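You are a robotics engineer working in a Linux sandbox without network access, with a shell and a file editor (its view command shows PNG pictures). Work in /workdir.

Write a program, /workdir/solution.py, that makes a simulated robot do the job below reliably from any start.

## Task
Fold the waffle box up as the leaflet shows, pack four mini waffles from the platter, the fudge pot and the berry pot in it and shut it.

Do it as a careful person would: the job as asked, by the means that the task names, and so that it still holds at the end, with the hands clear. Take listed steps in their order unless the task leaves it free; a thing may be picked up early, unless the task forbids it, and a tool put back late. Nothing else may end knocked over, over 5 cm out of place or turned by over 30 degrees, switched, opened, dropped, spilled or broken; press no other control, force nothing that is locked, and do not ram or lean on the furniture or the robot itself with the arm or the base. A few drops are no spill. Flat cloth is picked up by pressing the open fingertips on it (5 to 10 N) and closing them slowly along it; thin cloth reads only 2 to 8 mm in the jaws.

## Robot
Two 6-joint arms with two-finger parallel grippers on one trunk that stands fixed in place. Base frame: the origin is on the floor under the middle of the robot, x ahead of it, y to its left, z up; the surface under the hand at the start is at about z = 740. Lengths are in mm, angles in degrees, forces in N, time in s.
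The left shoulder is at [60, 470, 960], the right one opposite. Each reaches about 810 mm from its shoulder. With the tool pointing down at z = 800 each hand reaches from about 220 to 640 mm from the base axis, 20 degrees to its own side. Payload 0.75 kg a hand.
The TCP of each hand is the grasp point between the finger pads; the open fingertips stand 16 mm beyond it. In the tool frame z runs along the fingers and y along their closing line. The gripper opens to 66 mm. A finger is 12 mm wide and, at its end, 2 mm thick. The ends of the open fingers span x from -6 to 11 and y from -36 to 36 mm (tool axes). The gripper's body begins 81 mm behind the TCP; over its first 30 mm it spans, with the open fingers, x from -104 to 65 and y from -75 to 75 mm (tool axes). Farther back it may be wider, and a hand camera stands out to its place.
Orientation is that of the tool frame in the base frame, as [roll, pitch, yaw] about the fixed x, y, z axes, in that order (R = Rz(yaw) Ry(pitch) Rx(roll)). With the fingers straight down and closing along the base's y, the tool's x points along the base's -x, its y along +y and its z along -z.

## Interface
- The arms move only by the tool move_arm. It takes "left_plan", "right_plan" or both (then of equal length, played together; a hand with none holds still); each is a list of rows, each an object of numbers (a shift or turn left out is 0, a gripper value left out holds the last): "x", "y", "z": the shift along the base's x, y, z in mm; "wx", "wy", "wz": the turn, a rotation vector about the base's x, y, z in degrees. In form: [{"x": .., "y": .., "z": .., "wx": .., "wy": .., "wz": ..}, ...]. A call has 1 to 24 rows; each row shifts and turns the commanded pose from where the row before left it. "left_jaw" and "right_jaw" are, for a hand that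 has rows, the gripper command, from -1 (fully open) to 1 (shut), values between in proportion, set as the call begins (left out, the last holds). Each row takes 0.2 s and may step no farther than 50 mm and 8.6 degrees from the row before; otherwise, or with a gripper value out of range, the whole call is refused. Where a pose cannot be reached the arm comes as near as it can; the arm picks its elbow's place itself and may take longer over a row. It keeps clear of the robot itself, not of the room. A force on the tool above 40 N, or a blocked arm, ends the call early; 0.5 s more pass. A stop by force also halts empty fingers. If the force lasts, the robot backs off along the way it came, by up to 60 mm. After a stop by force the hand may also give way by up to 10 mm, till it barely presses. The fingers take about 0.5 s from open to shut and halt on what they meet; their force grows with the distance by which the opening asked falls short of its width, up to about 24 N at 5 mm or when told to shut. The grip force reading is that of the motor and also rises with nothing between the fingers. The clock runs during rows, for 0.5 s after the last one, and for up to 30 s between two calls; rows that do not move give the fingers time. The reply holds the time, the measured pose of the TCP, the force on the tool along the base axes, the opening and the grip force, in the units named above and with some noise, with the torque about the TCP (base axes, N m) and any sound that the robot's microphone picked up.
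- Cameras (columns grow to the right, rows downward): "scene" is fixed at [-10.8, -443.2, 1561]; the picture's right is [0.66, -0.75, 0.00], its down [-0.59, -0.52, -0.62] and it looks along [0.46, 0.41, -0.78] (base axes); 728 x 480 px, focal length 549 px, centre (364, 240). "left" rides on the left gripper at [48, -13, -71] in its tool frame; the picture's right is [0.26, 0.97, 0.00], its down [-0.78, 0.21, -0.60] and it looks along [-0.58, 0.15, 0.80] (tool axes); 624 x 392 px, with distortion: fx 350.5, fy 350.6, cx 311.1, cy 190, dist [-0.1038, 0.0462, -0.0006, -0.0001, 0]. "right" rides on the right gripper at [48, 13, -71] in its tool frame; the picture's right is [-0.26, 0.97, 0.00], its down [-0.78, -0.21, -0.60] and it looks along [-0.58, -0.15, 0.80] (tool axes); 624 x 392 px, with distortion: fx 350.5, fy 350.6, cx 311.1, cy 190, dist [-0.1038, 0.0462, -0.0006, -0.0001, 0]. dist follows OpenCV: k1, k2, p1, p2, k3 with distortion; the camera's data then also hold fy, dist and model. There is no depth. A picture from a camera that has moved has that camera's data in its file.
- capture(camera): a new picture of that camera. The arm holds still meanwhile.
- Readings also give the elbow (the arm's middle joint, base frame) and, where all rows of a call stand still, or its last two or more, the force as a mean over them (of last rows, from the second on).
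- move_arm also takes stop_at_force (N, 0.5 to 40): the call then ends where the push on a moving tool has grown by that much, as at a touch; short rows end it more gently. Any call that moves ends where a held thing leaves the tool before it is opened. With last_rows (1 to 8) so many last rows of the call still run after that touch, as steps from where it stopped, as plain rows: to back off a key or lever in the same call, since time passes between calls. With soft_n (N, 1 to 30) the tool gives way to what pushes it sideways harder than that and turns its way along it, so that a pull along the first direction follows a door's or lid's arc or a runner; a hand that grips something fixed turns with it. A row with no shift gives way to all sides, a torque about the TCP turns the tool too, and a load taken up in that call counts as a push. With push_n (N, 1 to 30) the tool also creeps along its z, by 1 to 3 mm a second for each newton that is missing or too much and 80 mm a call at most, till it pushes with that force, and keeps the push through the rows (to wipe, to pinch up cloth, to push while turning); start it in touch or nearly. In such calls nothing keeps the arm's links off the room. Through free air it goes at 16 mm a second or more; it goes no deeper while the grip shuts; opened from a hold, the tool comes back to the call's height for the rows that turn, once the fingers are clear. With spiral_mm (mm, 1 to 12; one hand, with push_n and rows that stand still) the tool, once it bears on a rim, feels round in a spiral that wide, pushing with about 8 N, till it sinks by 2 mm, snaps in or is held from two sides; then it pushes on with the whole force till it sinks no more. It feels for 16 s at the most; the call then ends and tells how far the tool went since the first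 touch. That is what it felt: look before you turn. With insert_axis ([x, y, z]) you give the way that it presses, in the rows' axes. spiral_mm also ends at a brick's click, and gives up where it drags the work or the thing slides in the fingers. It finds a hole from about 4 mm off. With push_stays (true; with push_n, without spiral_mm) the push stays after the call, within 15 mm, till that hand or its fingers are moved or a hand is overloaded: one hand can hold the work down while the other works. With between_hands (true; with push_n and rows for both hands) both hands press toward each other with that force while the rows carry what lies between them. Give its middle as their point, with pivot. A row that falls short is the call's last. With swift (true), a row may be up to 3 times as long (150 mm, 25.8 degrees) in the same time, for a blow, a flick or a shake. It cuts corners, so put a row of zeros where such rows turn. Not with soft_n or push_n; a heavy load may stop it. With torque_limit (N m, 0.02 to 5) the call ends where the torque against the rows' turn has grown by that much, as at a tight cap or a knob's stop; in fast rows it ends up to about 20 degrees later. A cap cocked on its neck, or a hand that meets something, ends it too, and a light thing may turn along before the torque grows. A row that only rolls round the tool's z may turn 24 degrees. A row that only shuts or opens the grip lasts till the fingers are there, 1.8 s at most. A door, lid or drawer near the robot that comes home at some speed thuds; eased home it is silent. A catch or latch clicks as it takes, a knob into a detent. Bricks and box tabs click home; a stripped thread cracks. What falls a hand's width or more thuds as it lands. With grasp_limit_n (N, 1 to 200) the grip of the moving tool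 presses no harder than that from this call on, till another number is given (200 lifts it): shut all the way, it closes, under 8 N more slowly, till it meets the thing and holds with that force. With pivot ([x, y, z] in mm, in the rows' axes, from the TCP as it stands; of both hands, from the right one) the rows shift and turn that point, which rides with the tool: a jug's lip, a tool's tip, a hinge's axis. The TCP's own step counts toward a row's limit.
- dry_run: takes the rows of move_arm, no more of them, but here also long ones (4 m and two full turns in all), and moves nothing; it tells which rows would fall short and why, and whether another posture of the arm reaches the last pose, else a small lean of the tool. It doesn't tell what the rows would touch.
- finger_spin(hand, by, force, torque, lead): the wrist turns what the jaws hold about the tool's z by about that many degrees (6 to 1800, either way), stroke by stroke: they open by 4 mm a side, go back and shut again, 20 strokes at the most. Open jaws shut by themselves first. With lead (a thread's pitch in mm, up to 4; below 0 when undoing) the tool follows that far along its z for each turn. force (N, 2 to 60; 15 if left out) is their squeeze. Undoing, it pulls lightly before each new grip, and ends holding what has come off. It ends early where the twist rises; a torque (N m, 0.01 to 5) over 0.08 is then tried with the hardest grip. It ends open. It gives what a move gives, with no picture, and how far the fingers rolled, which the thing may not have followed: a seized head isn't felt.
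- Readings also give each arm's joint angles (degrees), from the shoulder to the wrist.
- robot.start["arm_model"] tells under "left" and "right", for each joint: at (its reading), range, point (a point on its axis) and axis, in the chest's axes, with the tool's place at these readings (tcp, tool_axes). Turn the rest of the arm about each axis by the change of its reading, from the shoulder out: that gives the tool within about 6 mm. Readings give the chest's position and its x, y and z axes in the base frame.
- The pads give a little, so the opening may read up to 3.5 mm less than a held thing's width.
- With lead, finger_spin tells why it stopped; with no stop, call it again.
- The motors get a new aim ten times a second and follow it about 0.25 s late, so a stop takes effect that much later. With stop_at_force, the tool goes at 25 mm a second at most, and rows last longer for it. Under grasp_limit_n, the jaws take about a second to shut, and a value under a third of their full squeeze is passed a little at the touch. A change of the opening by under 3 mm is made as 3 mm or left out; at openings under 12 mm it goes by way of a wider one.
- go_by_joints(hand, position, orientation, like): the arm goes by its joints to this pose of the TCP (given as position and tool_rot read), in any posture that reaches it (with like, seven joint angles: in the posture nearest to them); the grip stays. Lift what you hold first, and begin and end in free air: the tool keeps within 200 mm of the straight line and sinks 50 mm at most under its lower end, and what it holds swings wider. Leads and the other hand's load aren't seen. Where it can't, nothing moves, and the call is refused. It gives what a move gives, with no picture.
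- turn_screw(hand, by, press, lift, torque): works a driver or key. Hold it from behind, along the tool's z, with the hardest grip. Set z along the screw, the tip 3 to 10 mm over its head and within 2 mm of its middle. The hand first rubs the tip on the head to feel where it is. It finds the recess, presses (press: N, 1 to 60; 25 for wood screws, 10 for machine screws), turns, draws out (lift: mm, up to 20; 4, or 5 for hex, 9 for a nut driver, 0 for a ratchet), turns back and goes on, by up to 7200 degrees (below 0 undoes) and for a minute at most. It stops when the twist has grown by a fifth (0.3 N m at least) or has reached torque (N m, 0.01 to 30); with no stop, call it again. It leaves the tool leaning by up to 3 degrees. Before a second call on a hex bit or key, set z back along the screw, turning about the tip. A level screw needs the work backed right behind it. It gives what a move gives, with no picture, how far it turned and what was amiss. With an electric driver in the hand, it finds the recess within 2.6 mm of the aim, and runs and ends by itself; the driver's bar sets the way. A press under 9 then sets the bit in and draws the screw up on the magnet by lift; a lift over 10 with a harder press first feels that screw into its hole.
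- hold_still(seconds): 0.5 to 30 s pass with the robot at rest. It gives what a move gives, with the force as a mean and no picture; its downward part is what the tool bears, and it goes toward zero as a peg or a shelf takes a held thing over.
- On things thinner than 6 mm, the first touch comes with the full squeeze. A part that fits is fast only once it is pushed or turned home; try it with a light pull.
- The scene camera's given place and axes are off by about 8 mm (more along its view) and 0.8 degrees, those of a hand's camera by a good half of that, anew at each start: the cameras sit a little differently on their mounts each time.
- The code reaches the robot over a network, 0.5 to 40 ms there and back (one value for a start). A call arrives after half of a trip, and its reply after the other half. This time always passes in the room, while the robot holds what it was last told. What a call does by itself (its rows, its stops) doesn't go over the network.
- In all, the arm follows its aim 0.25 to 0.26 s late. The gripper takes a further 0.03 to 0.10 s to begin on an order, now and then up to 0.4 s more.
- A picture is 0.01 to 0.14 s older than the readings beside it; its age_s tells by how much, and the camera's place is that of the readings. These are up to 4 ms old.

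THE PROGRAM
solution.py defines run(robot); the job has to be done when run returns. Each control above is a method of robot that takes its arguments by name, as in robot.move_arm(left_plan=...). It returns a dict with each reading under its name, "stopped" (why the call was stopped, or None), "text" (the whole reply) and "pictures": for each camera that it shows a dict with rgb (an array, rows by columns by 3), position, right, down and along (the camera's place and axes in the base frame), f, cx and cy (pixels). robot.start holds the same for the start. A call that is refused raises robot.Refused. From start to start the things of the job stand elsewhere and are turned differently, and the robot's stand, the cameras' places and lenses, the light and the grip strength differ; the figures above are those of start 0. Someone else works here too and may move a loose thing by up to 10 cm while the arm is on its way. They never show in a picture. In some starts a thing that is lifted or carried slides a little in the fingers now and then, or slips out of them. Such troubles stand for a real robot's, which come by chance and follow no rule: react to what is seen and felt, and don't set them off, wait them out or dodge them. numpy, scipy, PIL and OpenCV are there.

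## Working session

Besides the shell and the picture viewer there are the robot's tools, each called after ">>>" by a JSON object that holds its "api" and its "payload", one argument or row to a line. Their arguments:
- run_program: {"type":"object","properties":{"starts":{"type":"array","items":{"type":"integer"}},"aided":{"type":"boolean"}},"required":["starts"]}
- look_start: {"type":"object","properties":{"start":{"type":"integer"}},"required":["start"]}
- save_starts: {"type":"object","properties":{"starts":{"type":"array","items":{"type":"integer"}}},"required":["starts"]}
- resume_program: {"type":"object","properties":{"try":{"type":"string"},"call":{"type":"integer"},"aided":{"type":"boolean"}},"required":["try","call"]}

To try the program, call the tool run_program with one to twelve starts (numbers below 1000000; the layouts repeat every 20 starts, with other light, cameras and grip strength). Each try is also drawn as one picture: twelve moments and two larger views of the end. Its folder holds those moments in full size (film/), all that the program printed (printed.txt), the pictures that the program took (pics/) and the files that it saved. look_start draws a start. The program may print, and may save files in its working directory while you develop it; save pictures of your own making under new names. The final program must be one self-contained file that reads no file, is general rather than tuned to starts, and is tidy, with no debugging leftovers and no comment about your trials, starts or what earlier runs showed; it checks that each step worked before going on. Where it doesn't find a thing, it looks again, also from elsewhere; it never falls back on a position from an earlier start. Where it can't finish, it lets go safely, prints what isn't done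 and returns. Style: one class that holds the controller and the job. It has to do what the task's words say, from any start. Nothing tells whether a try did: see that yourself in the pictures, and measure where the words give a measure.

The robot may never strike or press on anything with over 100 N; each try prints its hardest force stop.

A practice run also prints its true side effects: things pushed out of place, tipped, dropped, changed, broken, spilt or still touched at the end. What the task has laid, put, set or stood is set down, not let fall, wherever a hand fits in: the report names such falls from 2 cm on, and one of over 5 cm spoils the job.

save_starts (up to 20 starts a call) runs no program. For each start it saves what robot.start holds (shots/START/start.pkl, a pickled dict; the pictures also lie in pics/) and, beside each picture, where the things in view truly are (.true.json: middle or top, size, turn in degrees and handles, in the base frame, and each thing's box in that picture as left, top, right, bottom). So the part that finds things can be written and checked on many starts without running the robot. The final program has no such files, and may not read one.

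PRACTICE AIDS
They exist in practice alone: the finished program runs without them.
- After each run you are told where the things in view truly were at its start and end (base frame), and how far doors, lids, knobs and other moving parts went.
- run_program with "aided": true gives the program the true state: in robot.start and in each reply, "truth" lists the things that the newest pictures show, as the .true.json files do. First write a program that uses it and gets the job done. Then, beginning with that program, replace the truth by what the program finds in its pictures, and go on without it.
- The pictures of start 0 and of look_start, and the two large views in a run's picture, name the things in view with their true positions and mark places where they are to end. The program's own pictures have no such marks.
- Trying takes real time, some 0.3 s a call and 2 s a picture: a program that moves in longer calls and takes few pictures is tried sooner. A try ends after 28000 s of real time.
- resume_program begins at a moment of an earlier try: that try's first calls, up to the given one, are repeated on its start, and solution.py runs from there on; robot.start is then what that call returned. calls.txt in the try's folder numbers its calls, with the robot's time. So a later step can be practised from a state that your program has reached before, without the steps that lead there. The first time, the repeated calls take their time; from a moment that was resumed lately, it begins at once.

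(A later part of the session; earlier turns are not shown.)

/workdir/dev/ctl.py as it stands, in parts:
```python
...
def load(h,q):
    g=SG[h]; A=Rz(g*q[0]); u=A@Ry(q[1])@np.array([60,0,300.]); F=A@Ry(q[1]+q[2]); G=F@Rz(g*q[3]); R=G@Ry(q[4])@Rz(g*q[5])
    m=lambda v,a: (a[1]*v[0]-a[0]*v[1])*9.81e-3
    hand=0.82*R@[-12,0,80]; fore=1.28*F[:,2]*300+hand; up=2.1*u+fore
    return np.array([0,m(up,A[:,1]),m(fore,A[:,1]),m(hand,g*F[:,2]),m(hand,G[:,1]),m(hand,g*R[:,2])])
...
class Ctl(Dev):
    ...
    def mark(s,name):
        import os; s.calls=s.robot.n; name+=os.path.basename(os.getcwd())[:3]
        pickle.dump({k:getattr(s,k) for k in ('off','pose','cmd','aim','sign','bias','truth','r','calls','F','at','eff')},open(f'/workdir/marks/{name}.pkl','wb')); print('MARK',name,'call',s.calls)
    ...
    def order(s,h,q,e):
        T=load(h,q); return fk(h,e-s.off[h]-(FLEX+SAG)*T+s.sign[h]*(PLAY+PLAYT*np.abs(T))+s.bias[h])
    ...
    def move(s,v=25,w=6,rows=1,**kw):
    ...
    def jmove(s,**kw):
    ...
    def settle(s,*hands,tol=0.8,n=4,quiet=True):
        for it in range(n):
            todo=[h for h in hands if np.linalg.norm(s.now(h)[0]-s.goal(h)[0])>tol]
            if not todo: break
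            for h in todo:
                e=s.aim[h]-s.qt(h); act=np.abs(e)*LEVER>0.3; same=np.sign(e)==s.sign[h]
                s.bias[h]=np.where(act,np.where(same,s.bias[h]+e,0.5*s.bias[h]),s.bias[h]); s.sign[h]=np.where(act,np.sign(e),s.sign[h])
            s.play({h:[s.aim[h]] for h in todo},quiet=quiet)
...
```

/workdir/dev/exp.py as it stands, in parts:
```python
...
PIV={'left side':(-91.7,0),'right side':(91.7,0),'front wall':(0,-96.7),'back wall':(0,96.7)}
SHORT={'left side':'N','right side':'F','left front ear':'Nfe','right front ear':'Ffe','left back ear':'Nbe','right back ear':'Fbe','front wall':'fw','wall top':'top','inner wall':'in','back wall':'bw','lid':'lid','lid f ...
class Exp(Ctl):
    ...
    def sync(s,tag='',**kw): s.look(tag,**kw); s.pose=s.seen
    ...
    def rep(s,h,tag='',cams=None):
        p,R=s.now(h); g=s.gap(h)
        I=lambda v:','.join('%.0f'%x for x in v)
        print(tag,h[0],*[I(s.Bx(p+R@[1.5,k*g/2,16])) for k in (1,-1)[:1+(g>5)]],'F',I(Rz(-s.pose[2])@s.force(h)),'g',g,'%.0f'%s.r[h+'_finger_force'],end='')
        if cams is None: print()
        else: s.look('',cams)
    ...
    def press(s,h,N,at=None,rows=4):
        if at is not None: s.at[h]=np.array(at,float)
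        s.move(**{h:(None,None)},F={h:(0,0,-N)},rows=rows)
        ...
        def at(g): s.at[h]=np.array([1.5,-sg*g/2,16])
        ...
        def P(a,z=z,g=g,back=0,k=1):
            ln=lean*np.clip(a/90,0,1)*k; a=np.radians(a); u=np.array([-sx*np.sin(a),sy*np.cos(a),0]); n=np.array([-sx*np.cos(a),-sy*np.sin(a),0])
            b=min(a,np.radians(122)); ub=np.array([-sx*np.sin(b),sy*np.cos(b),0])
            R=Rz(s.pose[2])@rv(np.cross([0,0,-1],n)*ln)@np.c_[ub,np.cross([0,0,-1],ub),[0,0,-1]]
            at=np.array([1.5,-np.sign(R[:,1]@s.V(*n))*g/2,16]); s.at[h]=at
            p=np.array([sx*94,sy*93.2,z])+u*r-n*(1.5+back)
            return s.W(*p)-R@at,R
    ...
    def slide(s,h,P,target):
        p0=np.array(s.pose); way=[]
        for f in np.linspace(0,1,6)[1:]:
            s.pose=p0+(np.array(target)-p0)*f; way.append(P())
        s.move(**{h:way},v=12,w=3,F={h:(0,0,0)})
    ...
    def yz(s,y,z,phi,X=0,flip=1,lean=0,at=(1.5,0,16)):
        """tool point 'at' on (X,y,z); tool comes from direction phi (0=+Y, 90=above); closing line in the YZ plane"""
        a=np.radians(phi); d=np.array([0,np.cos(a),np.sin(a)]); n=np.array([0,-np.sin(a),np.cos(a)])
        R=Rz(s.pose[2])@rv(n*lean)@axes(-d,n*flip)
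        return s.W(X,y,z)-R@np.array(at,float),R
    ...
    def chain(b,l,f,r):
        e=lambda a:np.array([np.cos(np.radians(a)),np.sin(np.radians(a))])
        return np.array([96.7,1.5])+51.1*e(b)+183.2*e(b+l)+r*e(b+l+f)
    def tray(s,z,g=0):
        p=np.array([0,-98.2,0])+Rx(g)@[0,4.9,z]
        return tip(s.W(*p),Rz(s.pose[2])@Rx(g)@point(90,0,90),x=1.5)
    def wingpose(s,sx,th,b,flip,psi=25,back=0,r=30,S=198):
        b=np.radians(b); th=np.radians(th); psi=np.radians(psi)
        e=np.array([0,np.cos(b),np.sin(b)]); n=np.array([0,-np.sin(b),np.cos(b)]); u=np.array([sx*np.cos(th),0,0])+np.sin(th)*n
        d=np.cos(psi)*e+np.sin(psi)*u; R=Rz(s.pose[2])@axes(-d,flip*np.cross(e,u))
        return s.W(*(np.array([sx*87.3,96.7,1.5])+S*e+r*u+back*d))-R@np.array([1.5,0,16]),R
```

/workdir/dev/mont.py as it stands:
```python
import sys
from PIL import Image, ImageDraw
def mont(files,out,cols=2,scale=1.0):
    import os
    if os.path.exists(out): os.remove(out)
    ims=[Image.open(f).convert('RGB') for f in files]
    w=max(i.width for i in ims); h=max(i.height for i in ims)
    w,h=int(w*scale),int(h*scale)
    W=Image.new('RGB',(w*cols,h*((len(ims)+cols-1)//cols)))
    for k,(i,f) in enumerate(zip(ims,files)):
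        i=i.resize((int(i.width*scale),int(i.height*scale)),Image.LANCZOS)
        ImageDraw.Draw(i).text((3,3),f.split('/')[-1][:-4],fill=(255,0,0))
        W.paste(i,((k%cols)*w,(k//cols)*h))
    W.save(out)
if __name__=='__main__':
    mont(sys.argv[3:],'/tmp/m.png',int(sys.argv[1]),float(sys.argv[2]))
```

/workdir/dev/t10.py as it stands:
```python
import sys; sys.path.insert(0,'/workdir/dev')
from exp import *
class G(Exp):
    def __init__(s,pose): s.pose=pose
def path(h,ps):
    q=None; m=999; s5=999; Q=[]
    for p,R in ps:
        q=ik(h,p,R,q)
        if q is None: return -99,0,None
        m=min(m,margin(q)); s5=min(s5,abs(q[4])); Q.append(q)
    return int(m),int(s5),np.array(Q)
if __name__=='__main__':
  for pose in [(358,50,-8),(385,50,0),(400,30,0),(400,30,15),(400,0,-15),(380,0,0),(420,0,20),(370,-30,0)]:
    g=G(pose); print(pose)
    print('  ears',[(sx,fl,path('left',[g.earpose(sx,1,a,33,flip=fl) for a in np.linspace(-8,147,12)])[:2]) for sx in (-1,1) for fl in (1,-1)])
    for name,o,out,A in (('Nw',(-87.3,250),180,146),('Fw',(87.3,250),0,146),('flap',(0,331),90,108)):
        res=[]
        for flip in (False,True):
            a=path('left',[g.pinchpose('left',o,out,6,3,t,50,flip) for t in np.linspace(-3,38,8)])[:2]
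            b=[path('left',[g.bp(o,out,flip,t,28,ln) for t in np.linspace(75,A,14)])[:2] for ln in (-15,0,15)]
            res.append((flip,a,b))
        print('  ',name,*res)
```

```bash
cd /workdir; cat > dev/t13.py <<'EOF'
from t10 import *
import itertools
res=[]
def score(h,ps):
    m,s5,Q=path(h,ps)
    return -99 if Q is None else min(m,s5-5)
for pose in itertools.product((345,370,395),(0,40,80),(-12,0,6,12,20)):
  g=G(pose); m=path('right',[g.tray(25),g.tray(100),g.tray(25,15)])[0]
  if m<8: continue
  fl=max((score('left',[g.yz(*g.chain(b,0,0,22),b,flip=-1,lean=ln) for b in np.linspace(18,92,6)]+[g.yz(*g.chain(45,0,f,22),45+f,flip=-1,lean=ln) for f in np.linspace(0,105,6)]),ln) for ln in (-15,-5,5,15))
  out=[]
  for sx in (-1,1):
      out.append(max((score('left',[g.wingpose(sx,0,38,flip,psi,back=50),g.wingpose(sx,0,38,flip,psi),g.wingpose(sx,0,(38+b1)/2,flip,psi)]+[g.wingpose(sx,t,b1+(b2-b1)*t/156,flip,psi) for t in np.linspace(0,156,10)]),flip,b1,b2) for flip in (1,-1) for psi in (25,) for b1 in (38,50,62) for b2 in (30,45,60,75)))
  res.append((min(out[0][0],out[1][0],fl[0]),pose,m,fl,out))
res.sort(reverse=True)
for r in res[:14]: print(r)
EOF
cd dev; time python3 t13.py
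```

```text
(11, (395, 80, 0), 13, (30, 15), [(11, -1, 62, 60), (15, 1, 62, 75)])
(9, (395, 40, 0), 21, (26, 15), [(9, -1, 38, 45), (16, 1, 62, 75)])
(9, (395, 0, 0), 26, (21, 15), [(9, -1, 38, 30), (16, 1, 50, 75)])
(9, (370, 40, 20), 19, (10, 5), [(9, 1, 62, 75), (46, 1, 50, 75)])
(8, (345, 40, 20), 22, (8, -5), [(11, 1, 62, 75), (47, 1, 50, 75)])
(7, (395, 40, 20), 15, (9, 15), [(7, 1, 62, 75), (43, 1, 50, 75)])
(7, (395, 0, 20), 21, (7, 15), [(14, 1, 62, 75), (43, 1, 50, 75)])
(7, (370, 80, 0), 17, (30, 15), [(7, -1, 62, 60), (20, 1, 62, 75)])
(6, (345, 0, 12), 29, (12, 15), [(6, 1, 62, 75), (41, 1, 50, 75)])
(5, (395, 0, 12), 24, (12, 15), [(5, 1, 62, 75), (34, 1, 50, 75)])
(5, (370, 40, 0), 24, (26, 15), [(5, -1, 50, 60), (22, 1, 62, 75)])
(5, (370, 0, 12), 27, (13, 15), [(5, 1, 62, 75), (38, 1, 50, 75)])
(5, (370, 0, 0), 29, (21, 15), [(5, -1, 38, 45), (22, 1, 62, 60)])
(5, (345, 80, 20), 15, (12, -5), [(5, 1, 62, 75), (43, 1, 62, 75)])
real	0m8.562s
user	0m8.660s
sys	0m0.077s
```

```bash
cd /workdir; cat > dev/t13.py <<'EOF'
from t10 import *
import itertools
def score(h,ps):
    m,s5,Q=path(h,ps)
    return -99 if Q is None else min(m,s5-5)
for sx in (-1,1):
  res=[]
  for pose in itertools.product((350,375,400),(0,30,60),(-25,-15,-5,5,15,25)):
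    g=G(pose); m=path('right',[g.tray(25),g.tray(100),g.tray(25,15)])[0]
    if m<8: continue
    for flip in (1,-1):
      sc=[score('left',[g.wingpose(sx,0,b,flip,25,back=50)]+[g.wingpose(sx,t,b,flip,25) for t in np.linspace(0,158,12)]) for b in (32,40,48)]
      res.append((min(sc),sc,pose,flip,m))
  res.sort(reverse=True); print(sx)
  for r in res[:8]: print(r)
EOF
cd dev; time python3 t13.py
```

```text
-1
(32, [32, 34, 32], (400, 60, -15), -1, 19)
(29, [31, 29, 29], (375, 60, -15), -1, 22)
(29, [29, 30, 31], (350, 0, -25), -1, 33)
(28, [33, 34, 28], (400, 30, -15), -1, 24)
(28, [28, 30, 31], (350, 30, -25), -1, 30)
(27, [30, 29, 27], (375, 30, -15), -1, 27)
(27, [27, 29, 31], (350, 60, -25), -1, 25)
(25, [32, 31, 25], (400, 0, -15), -1, 28)
1
(6, [27, 17, 6], (350, 60, 5), -1, 22)
(6, [21, 11, 6], (375, 60, 15), -1, 16)
(5, [18, 10, 5], (350, 60, 15), -1, 19)
(4, [25, 15, 4], (350, 30, 5), -1, 26)
(4, [23, 14, 4], (375, 60, 5), -1, 19)
(4, [21, 12, 4], (400, 60, 15), -1, 12)
(4, [15, 5, 4], (350, 30, 15), -1, 24)
(3, [16, 7, 3], (375, 30, 15), -1, 21)
real	0m2.608s
user	0m2.681s
sys	0m0.066s
```

```bash
cd /workdir
cat > solution.py <<'EOF'
import sys; sys.path.insert(0,'/workdir/dev')
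from exp import *
def run(robot):
    d=Exp(robot,'/workdir/marks/m072.pkl'); cams=['right','scene']
    h='right'; C=d.tray; d.at[h]=np.array([1.5,0,16]); d.at['left']=np.array([1.5,0,16])
    d.jmove(right=C(100),right_jaw=1-36/33); d.move(right=C(25)); d.settle(h); d.move(right=C(25),right_jaw=1,rows=5)
    d.slide(h,lambda:C(25.5),(385,50,-15))
    d.jmove(left=d.yz(450,140,25,flip=-1,lean=15),left_jaw=-1); d.sync('slid',cams=cams)
    d.move(right=C(25,15),w=2.5)
    def A(g,b,r=22,f=0,phi=None):
        H=(np.array([0,-98.2,0])+Rx(g)@[0,194.9,1.5])[1:]; p=d.chain(b,0,f,r)-[96.7,1.5]+H
        return d.yz(*p,b+f if phi is None else phi,flip=-1,lean=15)
    d.move(left=[A(14,11.5,90,phi=20),A(14,11.5,22,phi=20)]); d.settle('left'); d.move(left=A(14,11.5,22,phi=20),left_jaw=1,rows=5); d.rep('left','clamp',cams)
    d.move(left=[A(g*14/15,b,21) for g,b in ((10,20),(5,28),(0,36))],right=[C(25,g) for g in (10,5,0)],w=3); d.press('right',10)
    d.move(left=[A(0,b,21) for b in np.linspace(36,97,9)[1:]],w=5); d.rep('left','up',cams); d.robot.hold_still(seconds=30)
    d.move(left=[A(0,b) for b in np.linspace(97,40,7)[1:]],w=5); d.move(left=A(0,40),left_jaw=-1,rows=3); d.move(left=A(0,38,100)); d.sync('rest',cams=cams); d.mark('q')
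    b=(d.truth['lid flap']['pivot'][2]-741.5)/234.3; b=np.degrees(np.arcsin(b)); print('beta',b)
    h='left'; P=lambda t,back=0:d.wingpose(-1,t,b,-1,back=back)
    d.jmove(left=P(0,90)); d.move(left=P(0)); d.settle(h); d.move(left=P(0),left_jaw=1,rows=5); d.rep(h,'clamp',cams); d.mark('c')
    for t0,t1 in ((0,90),(90,130),(130,156)):
        d.move(left=[P(t) for t in np.linspace(t0,t1,7)[1:]],w=6); d.rep(h,f'wing {t1}',['left']+cams)
    d.robot.hold_still(seconds=30)
    d.move(left=[P(t) for t in np.linspace(156,92,7)[1:]],w=6); d.move(left=P(92),left_jaw=1-25/33,rows=3); d.move(left=P(92,80)); d.sync('rest',cams=['left']+cams); d.mark('n')
EOF
```

```text
(no output)
```

>>> {"api": "resume_program", "payload": {
  "try": "072_start3",
  "call": 425,
  "aided": true
}}

```text
start 3: the program ran to its end; ended at 839 s after 53 calls; force stops 0; side effects: wx box front is still touched; wx box inner is still touched; picture: runs/081_start3/film.png
truly, at the start (base frame, mm): waffle box middle [473.0, 55.0, 741.0], turned -14.0 degrees; mini waffle middle [399.0, -221.0, 758.0], turned -96.0 degrees; waffle box inside top [473.0, 56.0, 743.0], turned -14.0 degrees; mini waffle middle [387.0, -305.0, 758.0], turned -101.0 degrees; mini waffle middle [472.0, -317.0, 758.0], turned -95.0 degrees; mini waffle middle [484.0, -234.0, 758.0], turned -100.0 degrees; fudge pot middle [569.0, -246.0, 764.0], turned -89.0 degrees; berry pot middle [557.0, -329.0, 764.0], turned -109.0 degrees; waffle box left side middle [359.0, 84.0, 741.0], turned to 0.0 degrees (shut 90.0, open 0.0); waffle box left front ear middle [329.0, -35.0, 741.0], turned to -0.0 degrees (shut 90.0, open 0.0); platter middle [477.0, -275.0, 744.0], turned -98.0 degrees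; waffle box front wall middle [442.0, -64.0, 741.0], turned to -0.0 degrees (shut 90.0, open 0.0); waffle box wall top middle [435.0, -92.0, 741.0], turned to -0.0 degrees (shut 90.0, open 0.0); waffle box inner wall middle [428.0, -119.0, 741.0], turned to 0.0 degrees (shut 90.0, open 0.0); waffle box left back ear middle [389.0, 202.0, 741.0], turned to 0.0 degrees (shut 90.0, open 0.0); waffle box back wall middle [503.0, 173.0, 741.0], turned to -0.0 degrees (shut 90.0, open 0.0)
truly, at the end (base frame, mm): waffle box middle [385.0, 43.0, 741.0], turned -15.0 degrees; mini waffle middle [399.0, -221.0, 758.0], turned -96.0 degrees; waffle box inside top [386.0, 45.0, 743.0], turned -15.0 degrees; mini waffle middle [387.0, -305.0, 758.0], turned -101.0 degrees; mini waffle middle [472.0, -317.0, 758.0], turned -95.0 degrees; mini waffle middle [484.0, -234.0, 758.0], turned -100.0 degrees; fudge pot middle [569.0, -246.0, 764.0], turned -89.0 degrees; berry pot middle [557.0, -329.0, 764.0], turned -109.0 degrees; waffle box wall top middle [361.0, -47.0, 793.0], turned to 87.3 degrees (shut 90.0, open 0.0); waffle box inner wall middle [362.0, -44.0, 768.0], turned to 93.2 degrees (shut 90.0, open 0.0); waffle box front wall middle [360.0, -51.0, 767.0], turned to 89.6 degrees (shut 90.0, open 0.0); waffle box lid flap middle [462.0, 333.0, 895.0], turned to -1.1 degrees (shut 90.0, open 0.0); waffle box right side middle [474.0, 20.0, 767.0], turned to 89.9 degrees (shut 90.0, open 0.0); waffle box left side middle [297.0, 66.0, 767.0], turned to 90.2 degrees (shut 90.0, open 0.0); waffle box left lid wing middle [353.0, 260.0, 844.0], turned to 90.3 degrees (shut 90.0, open 0.0); waffle box lid middle [439.0, 248.0, 826.0], turned to 5.4 degrees (shut 90.0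, open 0.0)
truly, parts that move: waffle box left side turns from 90 (shut) to 0 (open) degrees: 0 at the start, 0 to 144.3 on the way, 90.2 at the end; waffle box left front ear turns from 90 (shut) to 0 (open) degrees: -0 at the start, -18.8 to 145.9 on the way, 89.6 at the end; waffle box front wall turns from 90 (shut) to 0 (open) degrees: -0 at the start, -0.2 to 90.6 on the way, 89.6 at the end; waffle box wall top turns from 90 (shut) to 0 (open) degrees: -0 at the start, -0 to 98 on the way, 87.3 at the end; waffle box inner wall turns from 90 (shut) to 0 (open) degrees: 0 at the start, -1.4 to 109.6 on the way, 93.2 at the end; waffle box left back ear turns from 90 (shut) to 0 (open) degrees: 0 at the start, -19.1 to 147.4 on the way, 88.1 at the end; waffle box back wall turns from 90 (shut) to 0 (open) degrees: -0 at the start, -1.3 to 0.4 on the way, -0 at the end; waffle box left lid wing turns from 90 (shut) to 0 (open) degrees: 0 at the start, 0 to 150.8 on the way, 90.3 at the end
  slid (384.5,47.2,-14.5|0) top=88 in=93 fw=90 Ffe=90 Nfe=90 F=90 N=90
clamp l 0,342,99 F 3,3,0 g 2.0 26   (385.3,40.7,-14.5|12) top=87 in=94 fw=90 flap=7 Ffe=90 Nfe=90 F=90 N=90
up l 1,70,259 F -2,3,2 g 2.0 26   (386.0,43.2,-15.1|0) top=87 in=94 fw=90 flap=-3 Ffe=90 Nfe=90 F=90 N=90
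  rest (385.1,43.5,-14.8|0) top=87 in=94 fw=90 Ffe=90 Nfe=90 F=90 N=90
MARK q081 call 451
beta 38.07778301161126
clamp l -119,253,122 F 0,1,-0 g 2.0 26   (384.8,43.3,-14.5|0) top=87 in=94 fw=90 Ffe=90 Nfe=90 F=90
MARK c081 call 459
wing 90 l -90,235,146 F -2,0,-1 g 2.0 26   (385.1,43.5,-14.8|0) top=87 in=93 fw=90 Nw=87 lid=5 F=90 N=90
wing 130 l -70,238,141 F -3,0,-1 g 2.0 26   (384.8,43.2,-14.5|0) top=87 in=93 fw=90 Nw=127 lid=6 F=90 N=90
wing 156 l -61,247,132 F -4,0,-0 g 2.3 26   (384.5,43.2,-14.5|0) top=87 in=93 fw=90 Nw=150 flap=-28 lid=3 F=90 N=90
  rest (384.8,43.0,-14.7|0) top=87 in=93 fw=90 F=90 N=90 Nw=90 lid=5
MARK n081 call 478
```

```bash
cd /workdir
cat > solution.py <<'EOF'
import sys; sys.path.insert(0,'/workdir/dev')
from exp import *
def run(robot):
    d=Exp(robot,'/workdir/marks/n081.pkl'); cams=['left','right','scene']
    h='right'; C=d.tray
    def beta():
        d.sync('look',cams=cams); t=d.truth['lid']; b=np.degrees(np.arcsin((t['centre'][2]-741.5)/143)); print('beta',b,d.truth['lid flap']['centre'],d.ang['flap']); return b
    d.jmove(left=d.yz(380,260,50,flip=-1),left_jaw=-1); beta()
    d.move(right=C(25),F={h:(0,0,0)},rows=2); d.slide(h,lambda:C(25.5),(355,55,5)); d.press('right',10); b=beta()
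    h='left'; P=lambda t,back=0,b=b:d.wingpose(1,t,b,-1,back=back)
    d.jmove(left=P(0,80)); d.move(left=P(0)); d.settle(h); d.move(left=P(0),left_jaw=1,rows=5); d.rep(h,'clamp',cams); d.mark('c')
    for t0,t1 in ((0,90),(90,130),(130,156)):
        d.move(left=[P(t,0,33) for t in np.linspace(t0,t1,7)[1:]],w=6); d.rep(h,f'wing {t1}',cams)
    d.robot.hold_still(seconds=30)
    d.move(left=[P(t,0,33) for t in np.linspace(156,92,7)[1:]],w=6); d.move(left=P(92),left_jaw=1-25/33,rows=3); d.move(left=P(92,80)); d.sync('rest',cams=cams); d.mark('n')
    d.jmove(left=d.yz(380,260,50,flip=-1),left_jaw=-1); b=beta(); f0=d.ang['flap']
    A=lambda b,r=22,f=0:d.yz(*d.chain(b,0,f,r),b+f,flip=-1,lean=15)
    d.move(left=[A(b,90,f0),A(b,22,f0)]); d.settle('left'); d.move(left=A(b,22,f0),left_jaw=1,rows=5); d.rep('left','clamp',cams)
    d.move(left=[A(45,f=f) for f in np.linspace(0,105,11)],w=5); d.rep('left','flap',cams)
    d.robot.hold_still(seconds=15)
    d.move(left=[A(45,f=f) for f in np.linspace(105,62,6)[1:]],w=6); d.move(left=A(42,f=62),left_jaw=1-25/33,rows=3); d.move(left=A(42,100,62)); beta()
    d.mark('r')
EOF
```

```text
(no output)
```

>>> {"api": "resume_program", "payload": {
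  "try": "081_start3",
  "call": 478,
  "aided": true
}}

```text
start 3: the program ran to its end; ended at 942 s after 63 calls; force stops 0; side effects: wx box front is still touched; wx box inner is still touched; picture: runs/082_start3/film.png
truly, at the start (base frame, mm): waffle box middle [473.0, 55.0, 741.0], turned -14.0 degrees; mini waffle middle [399.0, -221.0, 758.0], turned -96.0 degrees; waffle box inside top [473.0, 56.0, 743.0], turned -14.0 degrees; mini waffle middle [387.0, -305.0, 758.0], turned -101.0 degrees; mini waffle middle [472.0, -317.0, 758.0], turned -95.0 degrees; mini waffle middle [484.0, -234.0, 758.0], turned -100.0 degrees; fudge pot middle [569.0, -246.0, 764.0], turned -89.0 degrees; berry pot middle [557.0, -329.0, 764.0], turned -109.0 degrees; waffle box left side middle [359.0, 84.0, 741.0], turned to 0.0 degrees (shut 90.0, open 0.0); waffle box left front ear middle [329.0, -35.0, 741.0], turned to -0.0 degrees (shut 90.0, open 0.0); platter middle [477.0, -275.0, 744.0], turned -98.0 degrees; waffle box front wall middle [442.0, -64.0, 741.0], turned to -0.0 degrees (shut 90.0, open 0.0); waffle box wall top middle [435.0, -92.0, 741.0], turned to -0.0 degrees (shut 90.0, open 0.0); waffle box inner wall middle [428.0, -119.0, 741.0], turned to 0.0 degrees (shut 90.0, open 0.0); waffle box left back ear middle [389.0, 202.0, 741.0], turned to 0.0 degrees (shut 90.0, open 0.0); waffle box back wall middle [503.0, 173.0, 741.0], turned to -0.0 degrees (shut 90.0, open 0.0)
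truly, at the end (base frame, mm): waffle box middle [357.0, 51.0, 741.0], turned 4.0 degrees; mini waffle middle [399.0, -221.0, 758.0], turned -96.0 degrees; waffle box inside top [356.0, 52.0, 743.0], turned 4.0 degrees; mini waffle middle [387.0, -305.0, 758.0], turned -101.0 degrees; mini waffle middle [472.0, -317.0, 758.0], turned -95.0 degrees; mini waffle middle [484.0, -234.0, 758.0], turned -100.0 degrees; fudge pot middle [569.0, -246.0, 764.0], turned -89.0 degrees; berry pot middle [557.0, -329.0, 764.0], turned -109.0 degrees; waffle box wall top middle [364.0, -42.0, 793.0], turned to 87.8 degrees (shut 90.0, open 0.0); waffle box inner wall middle [364.0, -39.0, 768.0], turned to 92.8 degrees (shut 90.0, open 0.0); waffle box front wall middle [364.0, -46.0, 767.0], turned to 90.0 degrees (shut 90.0, open 0.0); waffle box lid flap middle [335.0, 333.0, 900.0], turned to 61.3 degrees (shut 90.0, open 0.0); waffle box right side middle [448.0, 58.0, 767.0], turned to 89.8 degrees (shut 90.0, open 0.0); waffle box left side middle [265.0, 43.0, 767.0], turned to 90.1 degrees (shut 90.0, open 0.0); waffle box lid middle [340.0, 262.0, 825.0], turned to 0.9 degrees (shut 90.0, open 0.0); waffle box left lid wing middle [254.0, 246.0, 843.0], turned to 89.9 degrees (shut 90.0, open 0.0)
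truly, parts that move: waffle box left side turns from 90 (shut) to 0 (open) degrees: 0 at the start, 0 to 90.3 on the way, 90.1 at the end; waffle box left front ear turns from 90 (shut) to 0 (open) degrees: -0 at the start, -0 to -0 on the way, -0 at the end; waffle box front wall turns from 90 (shut) to 0 (open) degrees: -0 at the start, -0 to 90.4 on the way, 90 at the end; waffle box wall top turns from 90 (shut) to 0 (open) degrees: -0 at the start, -0 to 87.8 on the way, 87.8 at the end; waffle box inner wall turns from 90 (shut) to 0 (open) degrees: 0 at the start, 0 to 93.2 on the way, 92.8 at the end; waffle box left back ear turns from 90 (shut) to 0 (open) degrees: 0 at the start, 0 to 88.2 on the way, 88.1 at the end; waffle box back wall turns from 90 (shut) to 0 (open) degrees: -0 at the start, -0 to -0 on the way, -0 at the end; waffle box left lid wing turns from 90 (shut) to 0 (open) degrees: 0.1 at the start, 0.1 to 150.3 on the way, 89.9 at the end
  look (384.4,43.4,-14.8|0) top=88 in=93 fw=90 Ffe=90 F=90 N=90 Nbe=88
beta 36.221546619835095 [462.0, 334.0, 895.0] -0.9
  look (357.4,49.8,4.4|0) top=88 in=93 fw=90 F=90 N=90 Nbe=88 Fbe=88
beta 36.221546619835095 [335.0, 351.0, 893.0] -0.9
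clamp l 116,256,118 F -0,1,1 g 2.0 26   (357.1,49.8,4.4|0) top=88 in=93 fw=90 F=90 N=90 lid=3
MARK c082 call 499
wing 90 l 86,248,132 F 6,-1,-1 g 2.0 26   (356.8,50.1,4.5|0) top=88 in=93 fw=90 Fw=88 F=90 N=90
wing 130 l 67,253,125 F 3,-1,-4 g 2.0 26   (356.7,50.3,4.8|0) top=88 in=93 fw=90 Fw=129 lid=2 F=90 N=90
wing 156 l 60,262,115 F 1,1,2 g 3.2 26   (356.1,50.3,4.9|1) top=88 in=93 fw=90 Fw=147 flap=-24 lid=-3 F=90 N=90
  rest (356.6,50.1,4.4|0) top=88 in=93 fw=90 flap=-3 F=90 N=90 Fw=88
MARK n082 call 518
  look (356.6,50.1,4.4|0) top=88 in=93 fw=90 Ffe=90 F=90 N=90 flap=-3 Nbe=88
beta 32.817030978755255 [333.0, 361.0, 879.0] -3.2
clamp l 1,313,140 F 0,-1,0 g 2.0 26   (356.6,50.1,4.4|0) top=88 in=93 fw=90 flap=-3 F=90 N=90 Nw=90
flap l -0,246,177 F -0,2,-1 g 2.0 26   (355.7,50.3,4.8|0) top=88 in=93 fw=90 flap=104 lid=4 Nw=90 Fw=88 F=90 N=90
  look (356.3,50.6,4.6|0) top=88 in=93 fw=90 flap=61 F=90 N=90 Fw=88 Nw=90
beta 35.726453165311256 [335.0, 333.0, 900.0] 61.3
MARK r082 call 541
```

```bash
cd /workdir
cat runs/006_start3/solution.py | head -40; python3 - <<'EOF'
import pickle,json,numpy as np
for s in range(0,20,3):
    r=pickle.load(open(f'/workdir/shots/{s}/start.pkl','rb'))
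    T=json.load(open(f'/workdir/shots/{s}/pics/000_scene.true.json'))['things']
    b=[t for t in T if t['name']=='waffle box'][0]
    c=r['pictures']['scene']
    print(s,r['chest position'],b['centre'],b['yaw'],b['size'],np.round(c['position']),c['f'],r['left_position'],r['right_position'])
print(list(r.keys()),list(r['pictures']['left'].keys()))
EOF
grep -h -m2 "NOTE\|STOPPED" runs/0[4-6]*/printed.txt | sort | uniq -c | sort -rn | cut -c1-220 | head
```

```text
import sys; sys.path.insert(0,'/workdir/dev')
from lib import *
def run(robot):
    d=Dev(robot); o,B,yaw=d.box()
    W=lambda x,y,z: o+B@np.array([x,y,z],float)
    rng=np.random.default_rng(1)
    park={'left':([300,450,1000],point(0,10)),'right':([300,-450,1000],point(0,10))}
    d.jmove(**park,quiet=True); d.cap('scene')
    for h in HANDS:
        g=SG[h]; n=0
        while n<26:
            R=point(g*55+rng.uniform(-90,90),rng.uniform(0,40),0); R=R@Rz(rng.uniform(-100,100))
            cam=np.array([48,13*g,-71.]); al=R@np.array([-.58,-.15*g,.8])
            if al[2]>-0.6: continue
            tgt=W(rng.uniform(-60,60),rng.uniform(-100,0) if h=='right' else rng.uniform(-50,200),0)
            p=tgt-al*rng.uniform(220,330)-R@cam
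            q=ik(h,p,R)
            if margin(q)<8 or q[4]<15 or p[2]<860 or p[0]>520: continue
            q0=ik(h,*d.cmd[h],d.q(h))
            if min(fk(h,q0+(q-q0)*k/10)[0][2] for k in range(11))<850 or max(fk(h,q0+(q-q0)*k/10)[0][0] for k in range(11))>540: continue
            d.jmove(**{h:(p,R)},quiet=True,hold=1); d.cap(h); n+=1
        d.move(**{h:(d.cmd[h][0]+[0,0,60],None)},quiet=True)
        for j in (-0.3,0.4,1):
            d.move(**{h:(None,None),h+'_jaw':j},hold=3,quiet=True); d.cap(h)
        d.jmove(**{h:park[h]},quiet=True)
    d.save()
0 [0.2, 0.1, 959.9] [478.0, 57.0, 741.0] 1.0 [183.0, 193.0, 3.0] [ -11. -443. 1561.] 549.3 [350.6, 28.0, 974.3] [368.4, -417.5, 1021.0]
3 [0.1, 0.1, 960.1] [473.0, 55.0, 741.0] -14.0 [183.0, 193.0, 3.0] [ 248.   12. 1823.] 647.0 [351.0, 26.0, 1022.0] [330.5, -347.7, 986.0]
6 [0.0, 0.2, 960.0] [442.0, 42.0, 741.0] -23.0 [183.0, 193.0, 3.0] [ 154.   64. 1756.] 629.1 [286.4, -11.9, 943.8] [428.8, -358.9, 1022.2]
9 [-0.0, -0.0, 960.1] [380.0, 55.0, 741.0] -30.0 [183.0, 193.0, 3.0] [  60.   -4. 1760.] 637.9 [352.1, 4.5, 969.0] [394.1, -378.5, 1013.9]
12 [-0.0, -0.1, 959.9] [449.0, 68.0, 741.0] -27.0 [183.0, 193.0, 3.0] [ 236.    2. 1843.] 598.1 [350.5, 33.3, 1001.6] [346.7, -365.1, 968.0]
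15 [0.0, -0.1, 960.0] [442.0, 75.0, 741.0] 2.0 [183.0, 193.0, 3.0] [ 235. -106. 1821.] 467.0 [287.5, 5.8, 943.7] [372.5, -353.0, 1020.7]
18 [0.2, 0.1, 959.8] [483.0, 41.0, 741.0] -2.0 [183.0, 193.0, 3.0] [ 294.   26. 1770.] 575.2 [352.2, 4.1, 994.5] [391.8, -338.0, 1075.7]
['stopped', 'text', 't', 'left_position', 'left_tool_rot', 'left_contact_force', 'left_moment', 'left_finger_gap', 'left_finger_force', 'left_joint angles', 'left_elbow', 'right_position', 'right_tool_rot', 'right_contact_force', 'right_moment', 'right_finger_gap', 'right_finger_force', 'right_joint angles', 'right_elbow', 'chest position', 'chest axes', 'pictures', 'arm_model'] ['position', 'right', 'down', 'along', 'f', 'cx', 'cy', 'fy', 'dist', 'model', 'age_s', 'rgb']
      4   NOTE stopped in row 2 (right hand) the held thing left the tool; the commanded pose is now the measured one
      1   NOTE stopped in row 7 (right hand) the held thing left the tool; the commanded pose is now the measured one
      1   NOTE stopped in row 5 (right hand) the held thing left the tool; the commanded pose is now the measured one
      1   NOTE stopped in row 4 (right hand) the held thing left the tool; the commanded pose is now the measured one
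      1   NOTE stopped in row 4 (right hand) the force on the tool passed its limit at 40 N (the readings are from after the stop); the commanded pose is now the measured one
      1   NOTE stopped in row 3 (right hand) the held thing left the tool; the commanded pose is now the measured one
      1   NOTE stopped in row 2 (right hand) the force on the tool passed its limit at 40 N (the readings are from after the stop); the commanded pose is now the measured one
      1   NOTE stopped in row 1 (right hand) the held thing left the tool; the commanded pose is now the measured one
      1   NOTE right hand out of reach, approached as far as the arm can row 7 (row 7: the arm can't take that pose from this posture; short by 3.0 mm and 4.0 degrees)
      1   NOTE right hand out of reach, approached as far as the arm can row 1 (row 1: the arm can't take that pose from this posture; short by 20.0 mm and 8.0 degrees)
```

>>> {"api": "save_starts", "payload": {
  "starts": [20,21,22,23,24,25,26,27,28,29,30,31]
}}

```text
shots/20: start.pkl, pics/000_scene.true.json, pics/000_right.true.json, pics/000_left.true.json
shots/21: start.pkl, pics/000_scene.true.json, pics/000_right.true.json, pics/000_left.true.json
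shots/22: start.pkl, pics/000_scene.true.json, pics/000_right.true.json, pics/000_left.true.json
shots/23: start.pkl, pics/000_scene.true.json, pics/000_right.true.json, pics/000_left.true.json
shots/24: start.pkl, pics/000_scene.true.json, pics/000_right.true.json, pics/000_left.true.json
shots/25: start.pkl, pics/000_scene.true.json, pics/000_right.true.json, pics/000_left.true.json
shots/26: start.pkl, pics/000_scene.true.json, pics/000_right.true.json, pics/000_left.true.json
shots/27: start.pkl, pics/000_scene.true.json, pics/000_right.true.json, pics/000_left.true.json
shots/28: start.pkl, pics/000_scene.true.json, pics/000_right.true.json, pics/000_left.true.json
shots/29: start.pkl, pics/000_scene.true.json, pics/000_right.true.json, pics/000_left.true.json
shots/30: start.pkl, pics/000_scene.true.json, pics/000_right.true.json, pics/000_left.true.json
shots/31: start.pkl, pics/000_scene.true.json, pics/000_right.true.json, pics/000_left.true.json
```

```bash
cd /workdir; python3 dev/mont.py 4 0.5 shots/{2,5,8,11,20,21,22,23,24,25,26,27,28,29,30,31}/pics/000_scene.png; python3 - <<'EOF'
import pickle,json,numpy as np
for s in list(range(0,32)):
    r=pickle.load(open(f'/workdir/shots/{s}/start.pkl','rb'))
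    T=json.load(open(f'/workdir/shots/{s}/pics/000_scene.true.json'))['things']
    b=[t for t in T if t['name']=='waffle box']; p=[t for t in T if t['name']=='platter']
    c=r['pictures']['scene']
    print(s,b and (b[0]['centre'],b[0]['yaw']),p and (p[0]['centre'][:2],p[0]['yaw']),np.round(c['position']),c['f'],c['rgb'].shape[:2],'dist' in c,r['pictures']['left']['f'])
EOF
```

```text
0 ([478.0, 57.0, 741.0], 1.0) ([490.0, -293.0], -77.0) [ -11. -443. 1561.] 549.3 (480, 728) False 350.5
1 ([486.0, 53.0, 741.0], -7.0) ([488.0, -307.0], -76.0) [ 134.  154. 1786.] 562.2 (480, 728) False 350.5
2 ([441.0, 104.0, 741.0], -8.0) ([464.0, -290.0], -92.0) [ 229.   39. 1851.] 608.5 (480, 728) False 350.5
3 ([473.0, 55.0, 741.0], -14.0) ([477.0, -275.0], -98.0) [ 248.   12. 1823.] 647.0 (480, 728) False 350.5
4 ([448.0, 82.0, 741.0], -8.0) ([482.0, -271.0], -95.0) [  78. -952. 1607.] 659.4 (480, 728) False 350.5
5 ([456.0, 29.0, 741.0], -1.0) ([443.0, -311.0], -74.0) [  82. -131. 1750.] 583.1 (480, 728) False 350.5
6 ([442.0, 42.0, 741.0], -23.0) ([456.0, -302.0], -84.0) [ 154.   64. 1756.] 629.1 (480, 728) False 350.5
7 ([439.0, 25.0, 741.0], 20.0) ([433.0, -306.0], -82.0) [ 216.  176. 1804.] 423.7 (480, 728) False 350.5
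8 ([460.0, 90.0, 741.0], -9.0) ([465.0, -279.0], -91.0) [ 241.  273. 1794.] 468.0 (480, 728) False 350.5
9 ([380.0, 55.0, 741.0], -30.0) ([434.0, -297.0], -84.0) [  60.   -4. 1760.] 637.9 (480, 728) False 350.5
10 ([459.0, 1.0, 741.0], 1.0) ([430.0, -309.0], -97.0) [ 291.  279. 1776.] 473.8 (480, 728) False 350.5
11 ([412.0, 48.0, 741.0], -7.0) ([443.0, -286.0], -98.0) [ 148.  -66. 1767.] 532.2 (480, 728) False 350.5
12 ([449.0, 68.0, 741.0], -27.0) ([430.0, -284.0], -96.0) [ 236.    2. 1843.] 598.1 (480, 728) False 350.5
13 ([448.0, 97.0, 741.0], -8.0) ([446.0, -290.0], -108.0) [ 191.  271. 1775.] 457.1 (480, 728) False 350.5
14 ([436.0, 101.0, 741.0], -7.0) ([511.0, -293.0], -78.0) [ 220.  -52. 1849.] 628.1 (480, 728) False 350.5
15 ([442.0, 75.0, 741.0], 2.0) ([480.0, -295.0], -95.0) [ 235. -106. 1821.] 467.0 (480, 728) False 350.5
16 ([414.0, 75.0, 741.0], -21.0) ([521.0, -285.0], -99.0) [ 173. -111. 1796.] 511.2 (480, 728) False 350.5
17 ([410.0, 70.0, 741.0], 1.0) ([448.0, -294.0], -107.0) [ 293.  -14. 1834.] 564.8 (480, 728) False 350.5
18 ([483.0, 41.0, 741.0], -2.0) ([461.0, -297.0], -82.0) [ 294.   26. 1770.] 575.2 (480, 728) False 350.5
19 ([451.0, 22.0, 741.0], -5.0) [] [ 222.  283. 1739.] 477.9 (480, 728) False 350.5
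20 ([478.0, 57.0, 741.0], 1.0) ([490.0, -293.0], -77.0) [ 224. -129. 1779.] 469.9 (480, 728) False 350.5
21 ([486.0, 53.0, 741.0], -7.0) ([488.0, -307.0], -76.0) [ 265.  268. 1779.] 455.8 (480, 728) False 350.5
22 ([441.0, 104.0, 741.0], -8.0) ([464.0, -290.0], -92.0) [ 156.  196. 1819.] 506.4 (480, 728) False 350.5
23 ([473.0, 55.0, 741.0], -14.0) ([477.0, -275.0], -98.0) [ 262.   20. 1826.] 637.8 (480, 728) False 350.5
24 ([448.0, 82.0, 741.0], -8.0) ([482.0, -271.0], -96.0) [ 113.    4. 1779.] 627.8 (480, 728) False 350.5
25 ([456.0, 29.0, 741.0], -1.0) ([443.0, -311.0], -74.0) [ 216.  240. 1740.] 463.1 (480, 728) False 350.5
26 ([442.0, 42.0, 741.0], -23.0) ([456.0, -302.0], -84.0) [ 134.  187. 1735.] 529.5 (480, 728) False 350.5
27 ([439.0, 25.0, 741.0], 20.0) ([433.0, -306.0], -82.0) [  28. -419. 1646.] 454.9 (480, 728) False 350.5
28 ([460.0, 90.0, 741.0], -9.0) ([465.0, -279.0], -91.0) [ 196.  264. 1787.] 487.5 (480, 728) False 350.5
29 ([380.0, 55.0, 741.0], -30.0) ([434.0, -297.0], -84.0) [ 231. -132. 1794.] 437.9 (480, 728) False 350.5
30 ([459.0, 1.0, 741.0], 1.0) ([430.0, -309.0], -97.0) [ 296. -179. 1816.] 396.9 (480, 728) False 350.5
31 ([412.0, 48.0, 741.0], -7.0) ([443.0, -286.0], -98.0) [ 149.   48. 1772.] 622.2 (480, 728) False 350.5
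```

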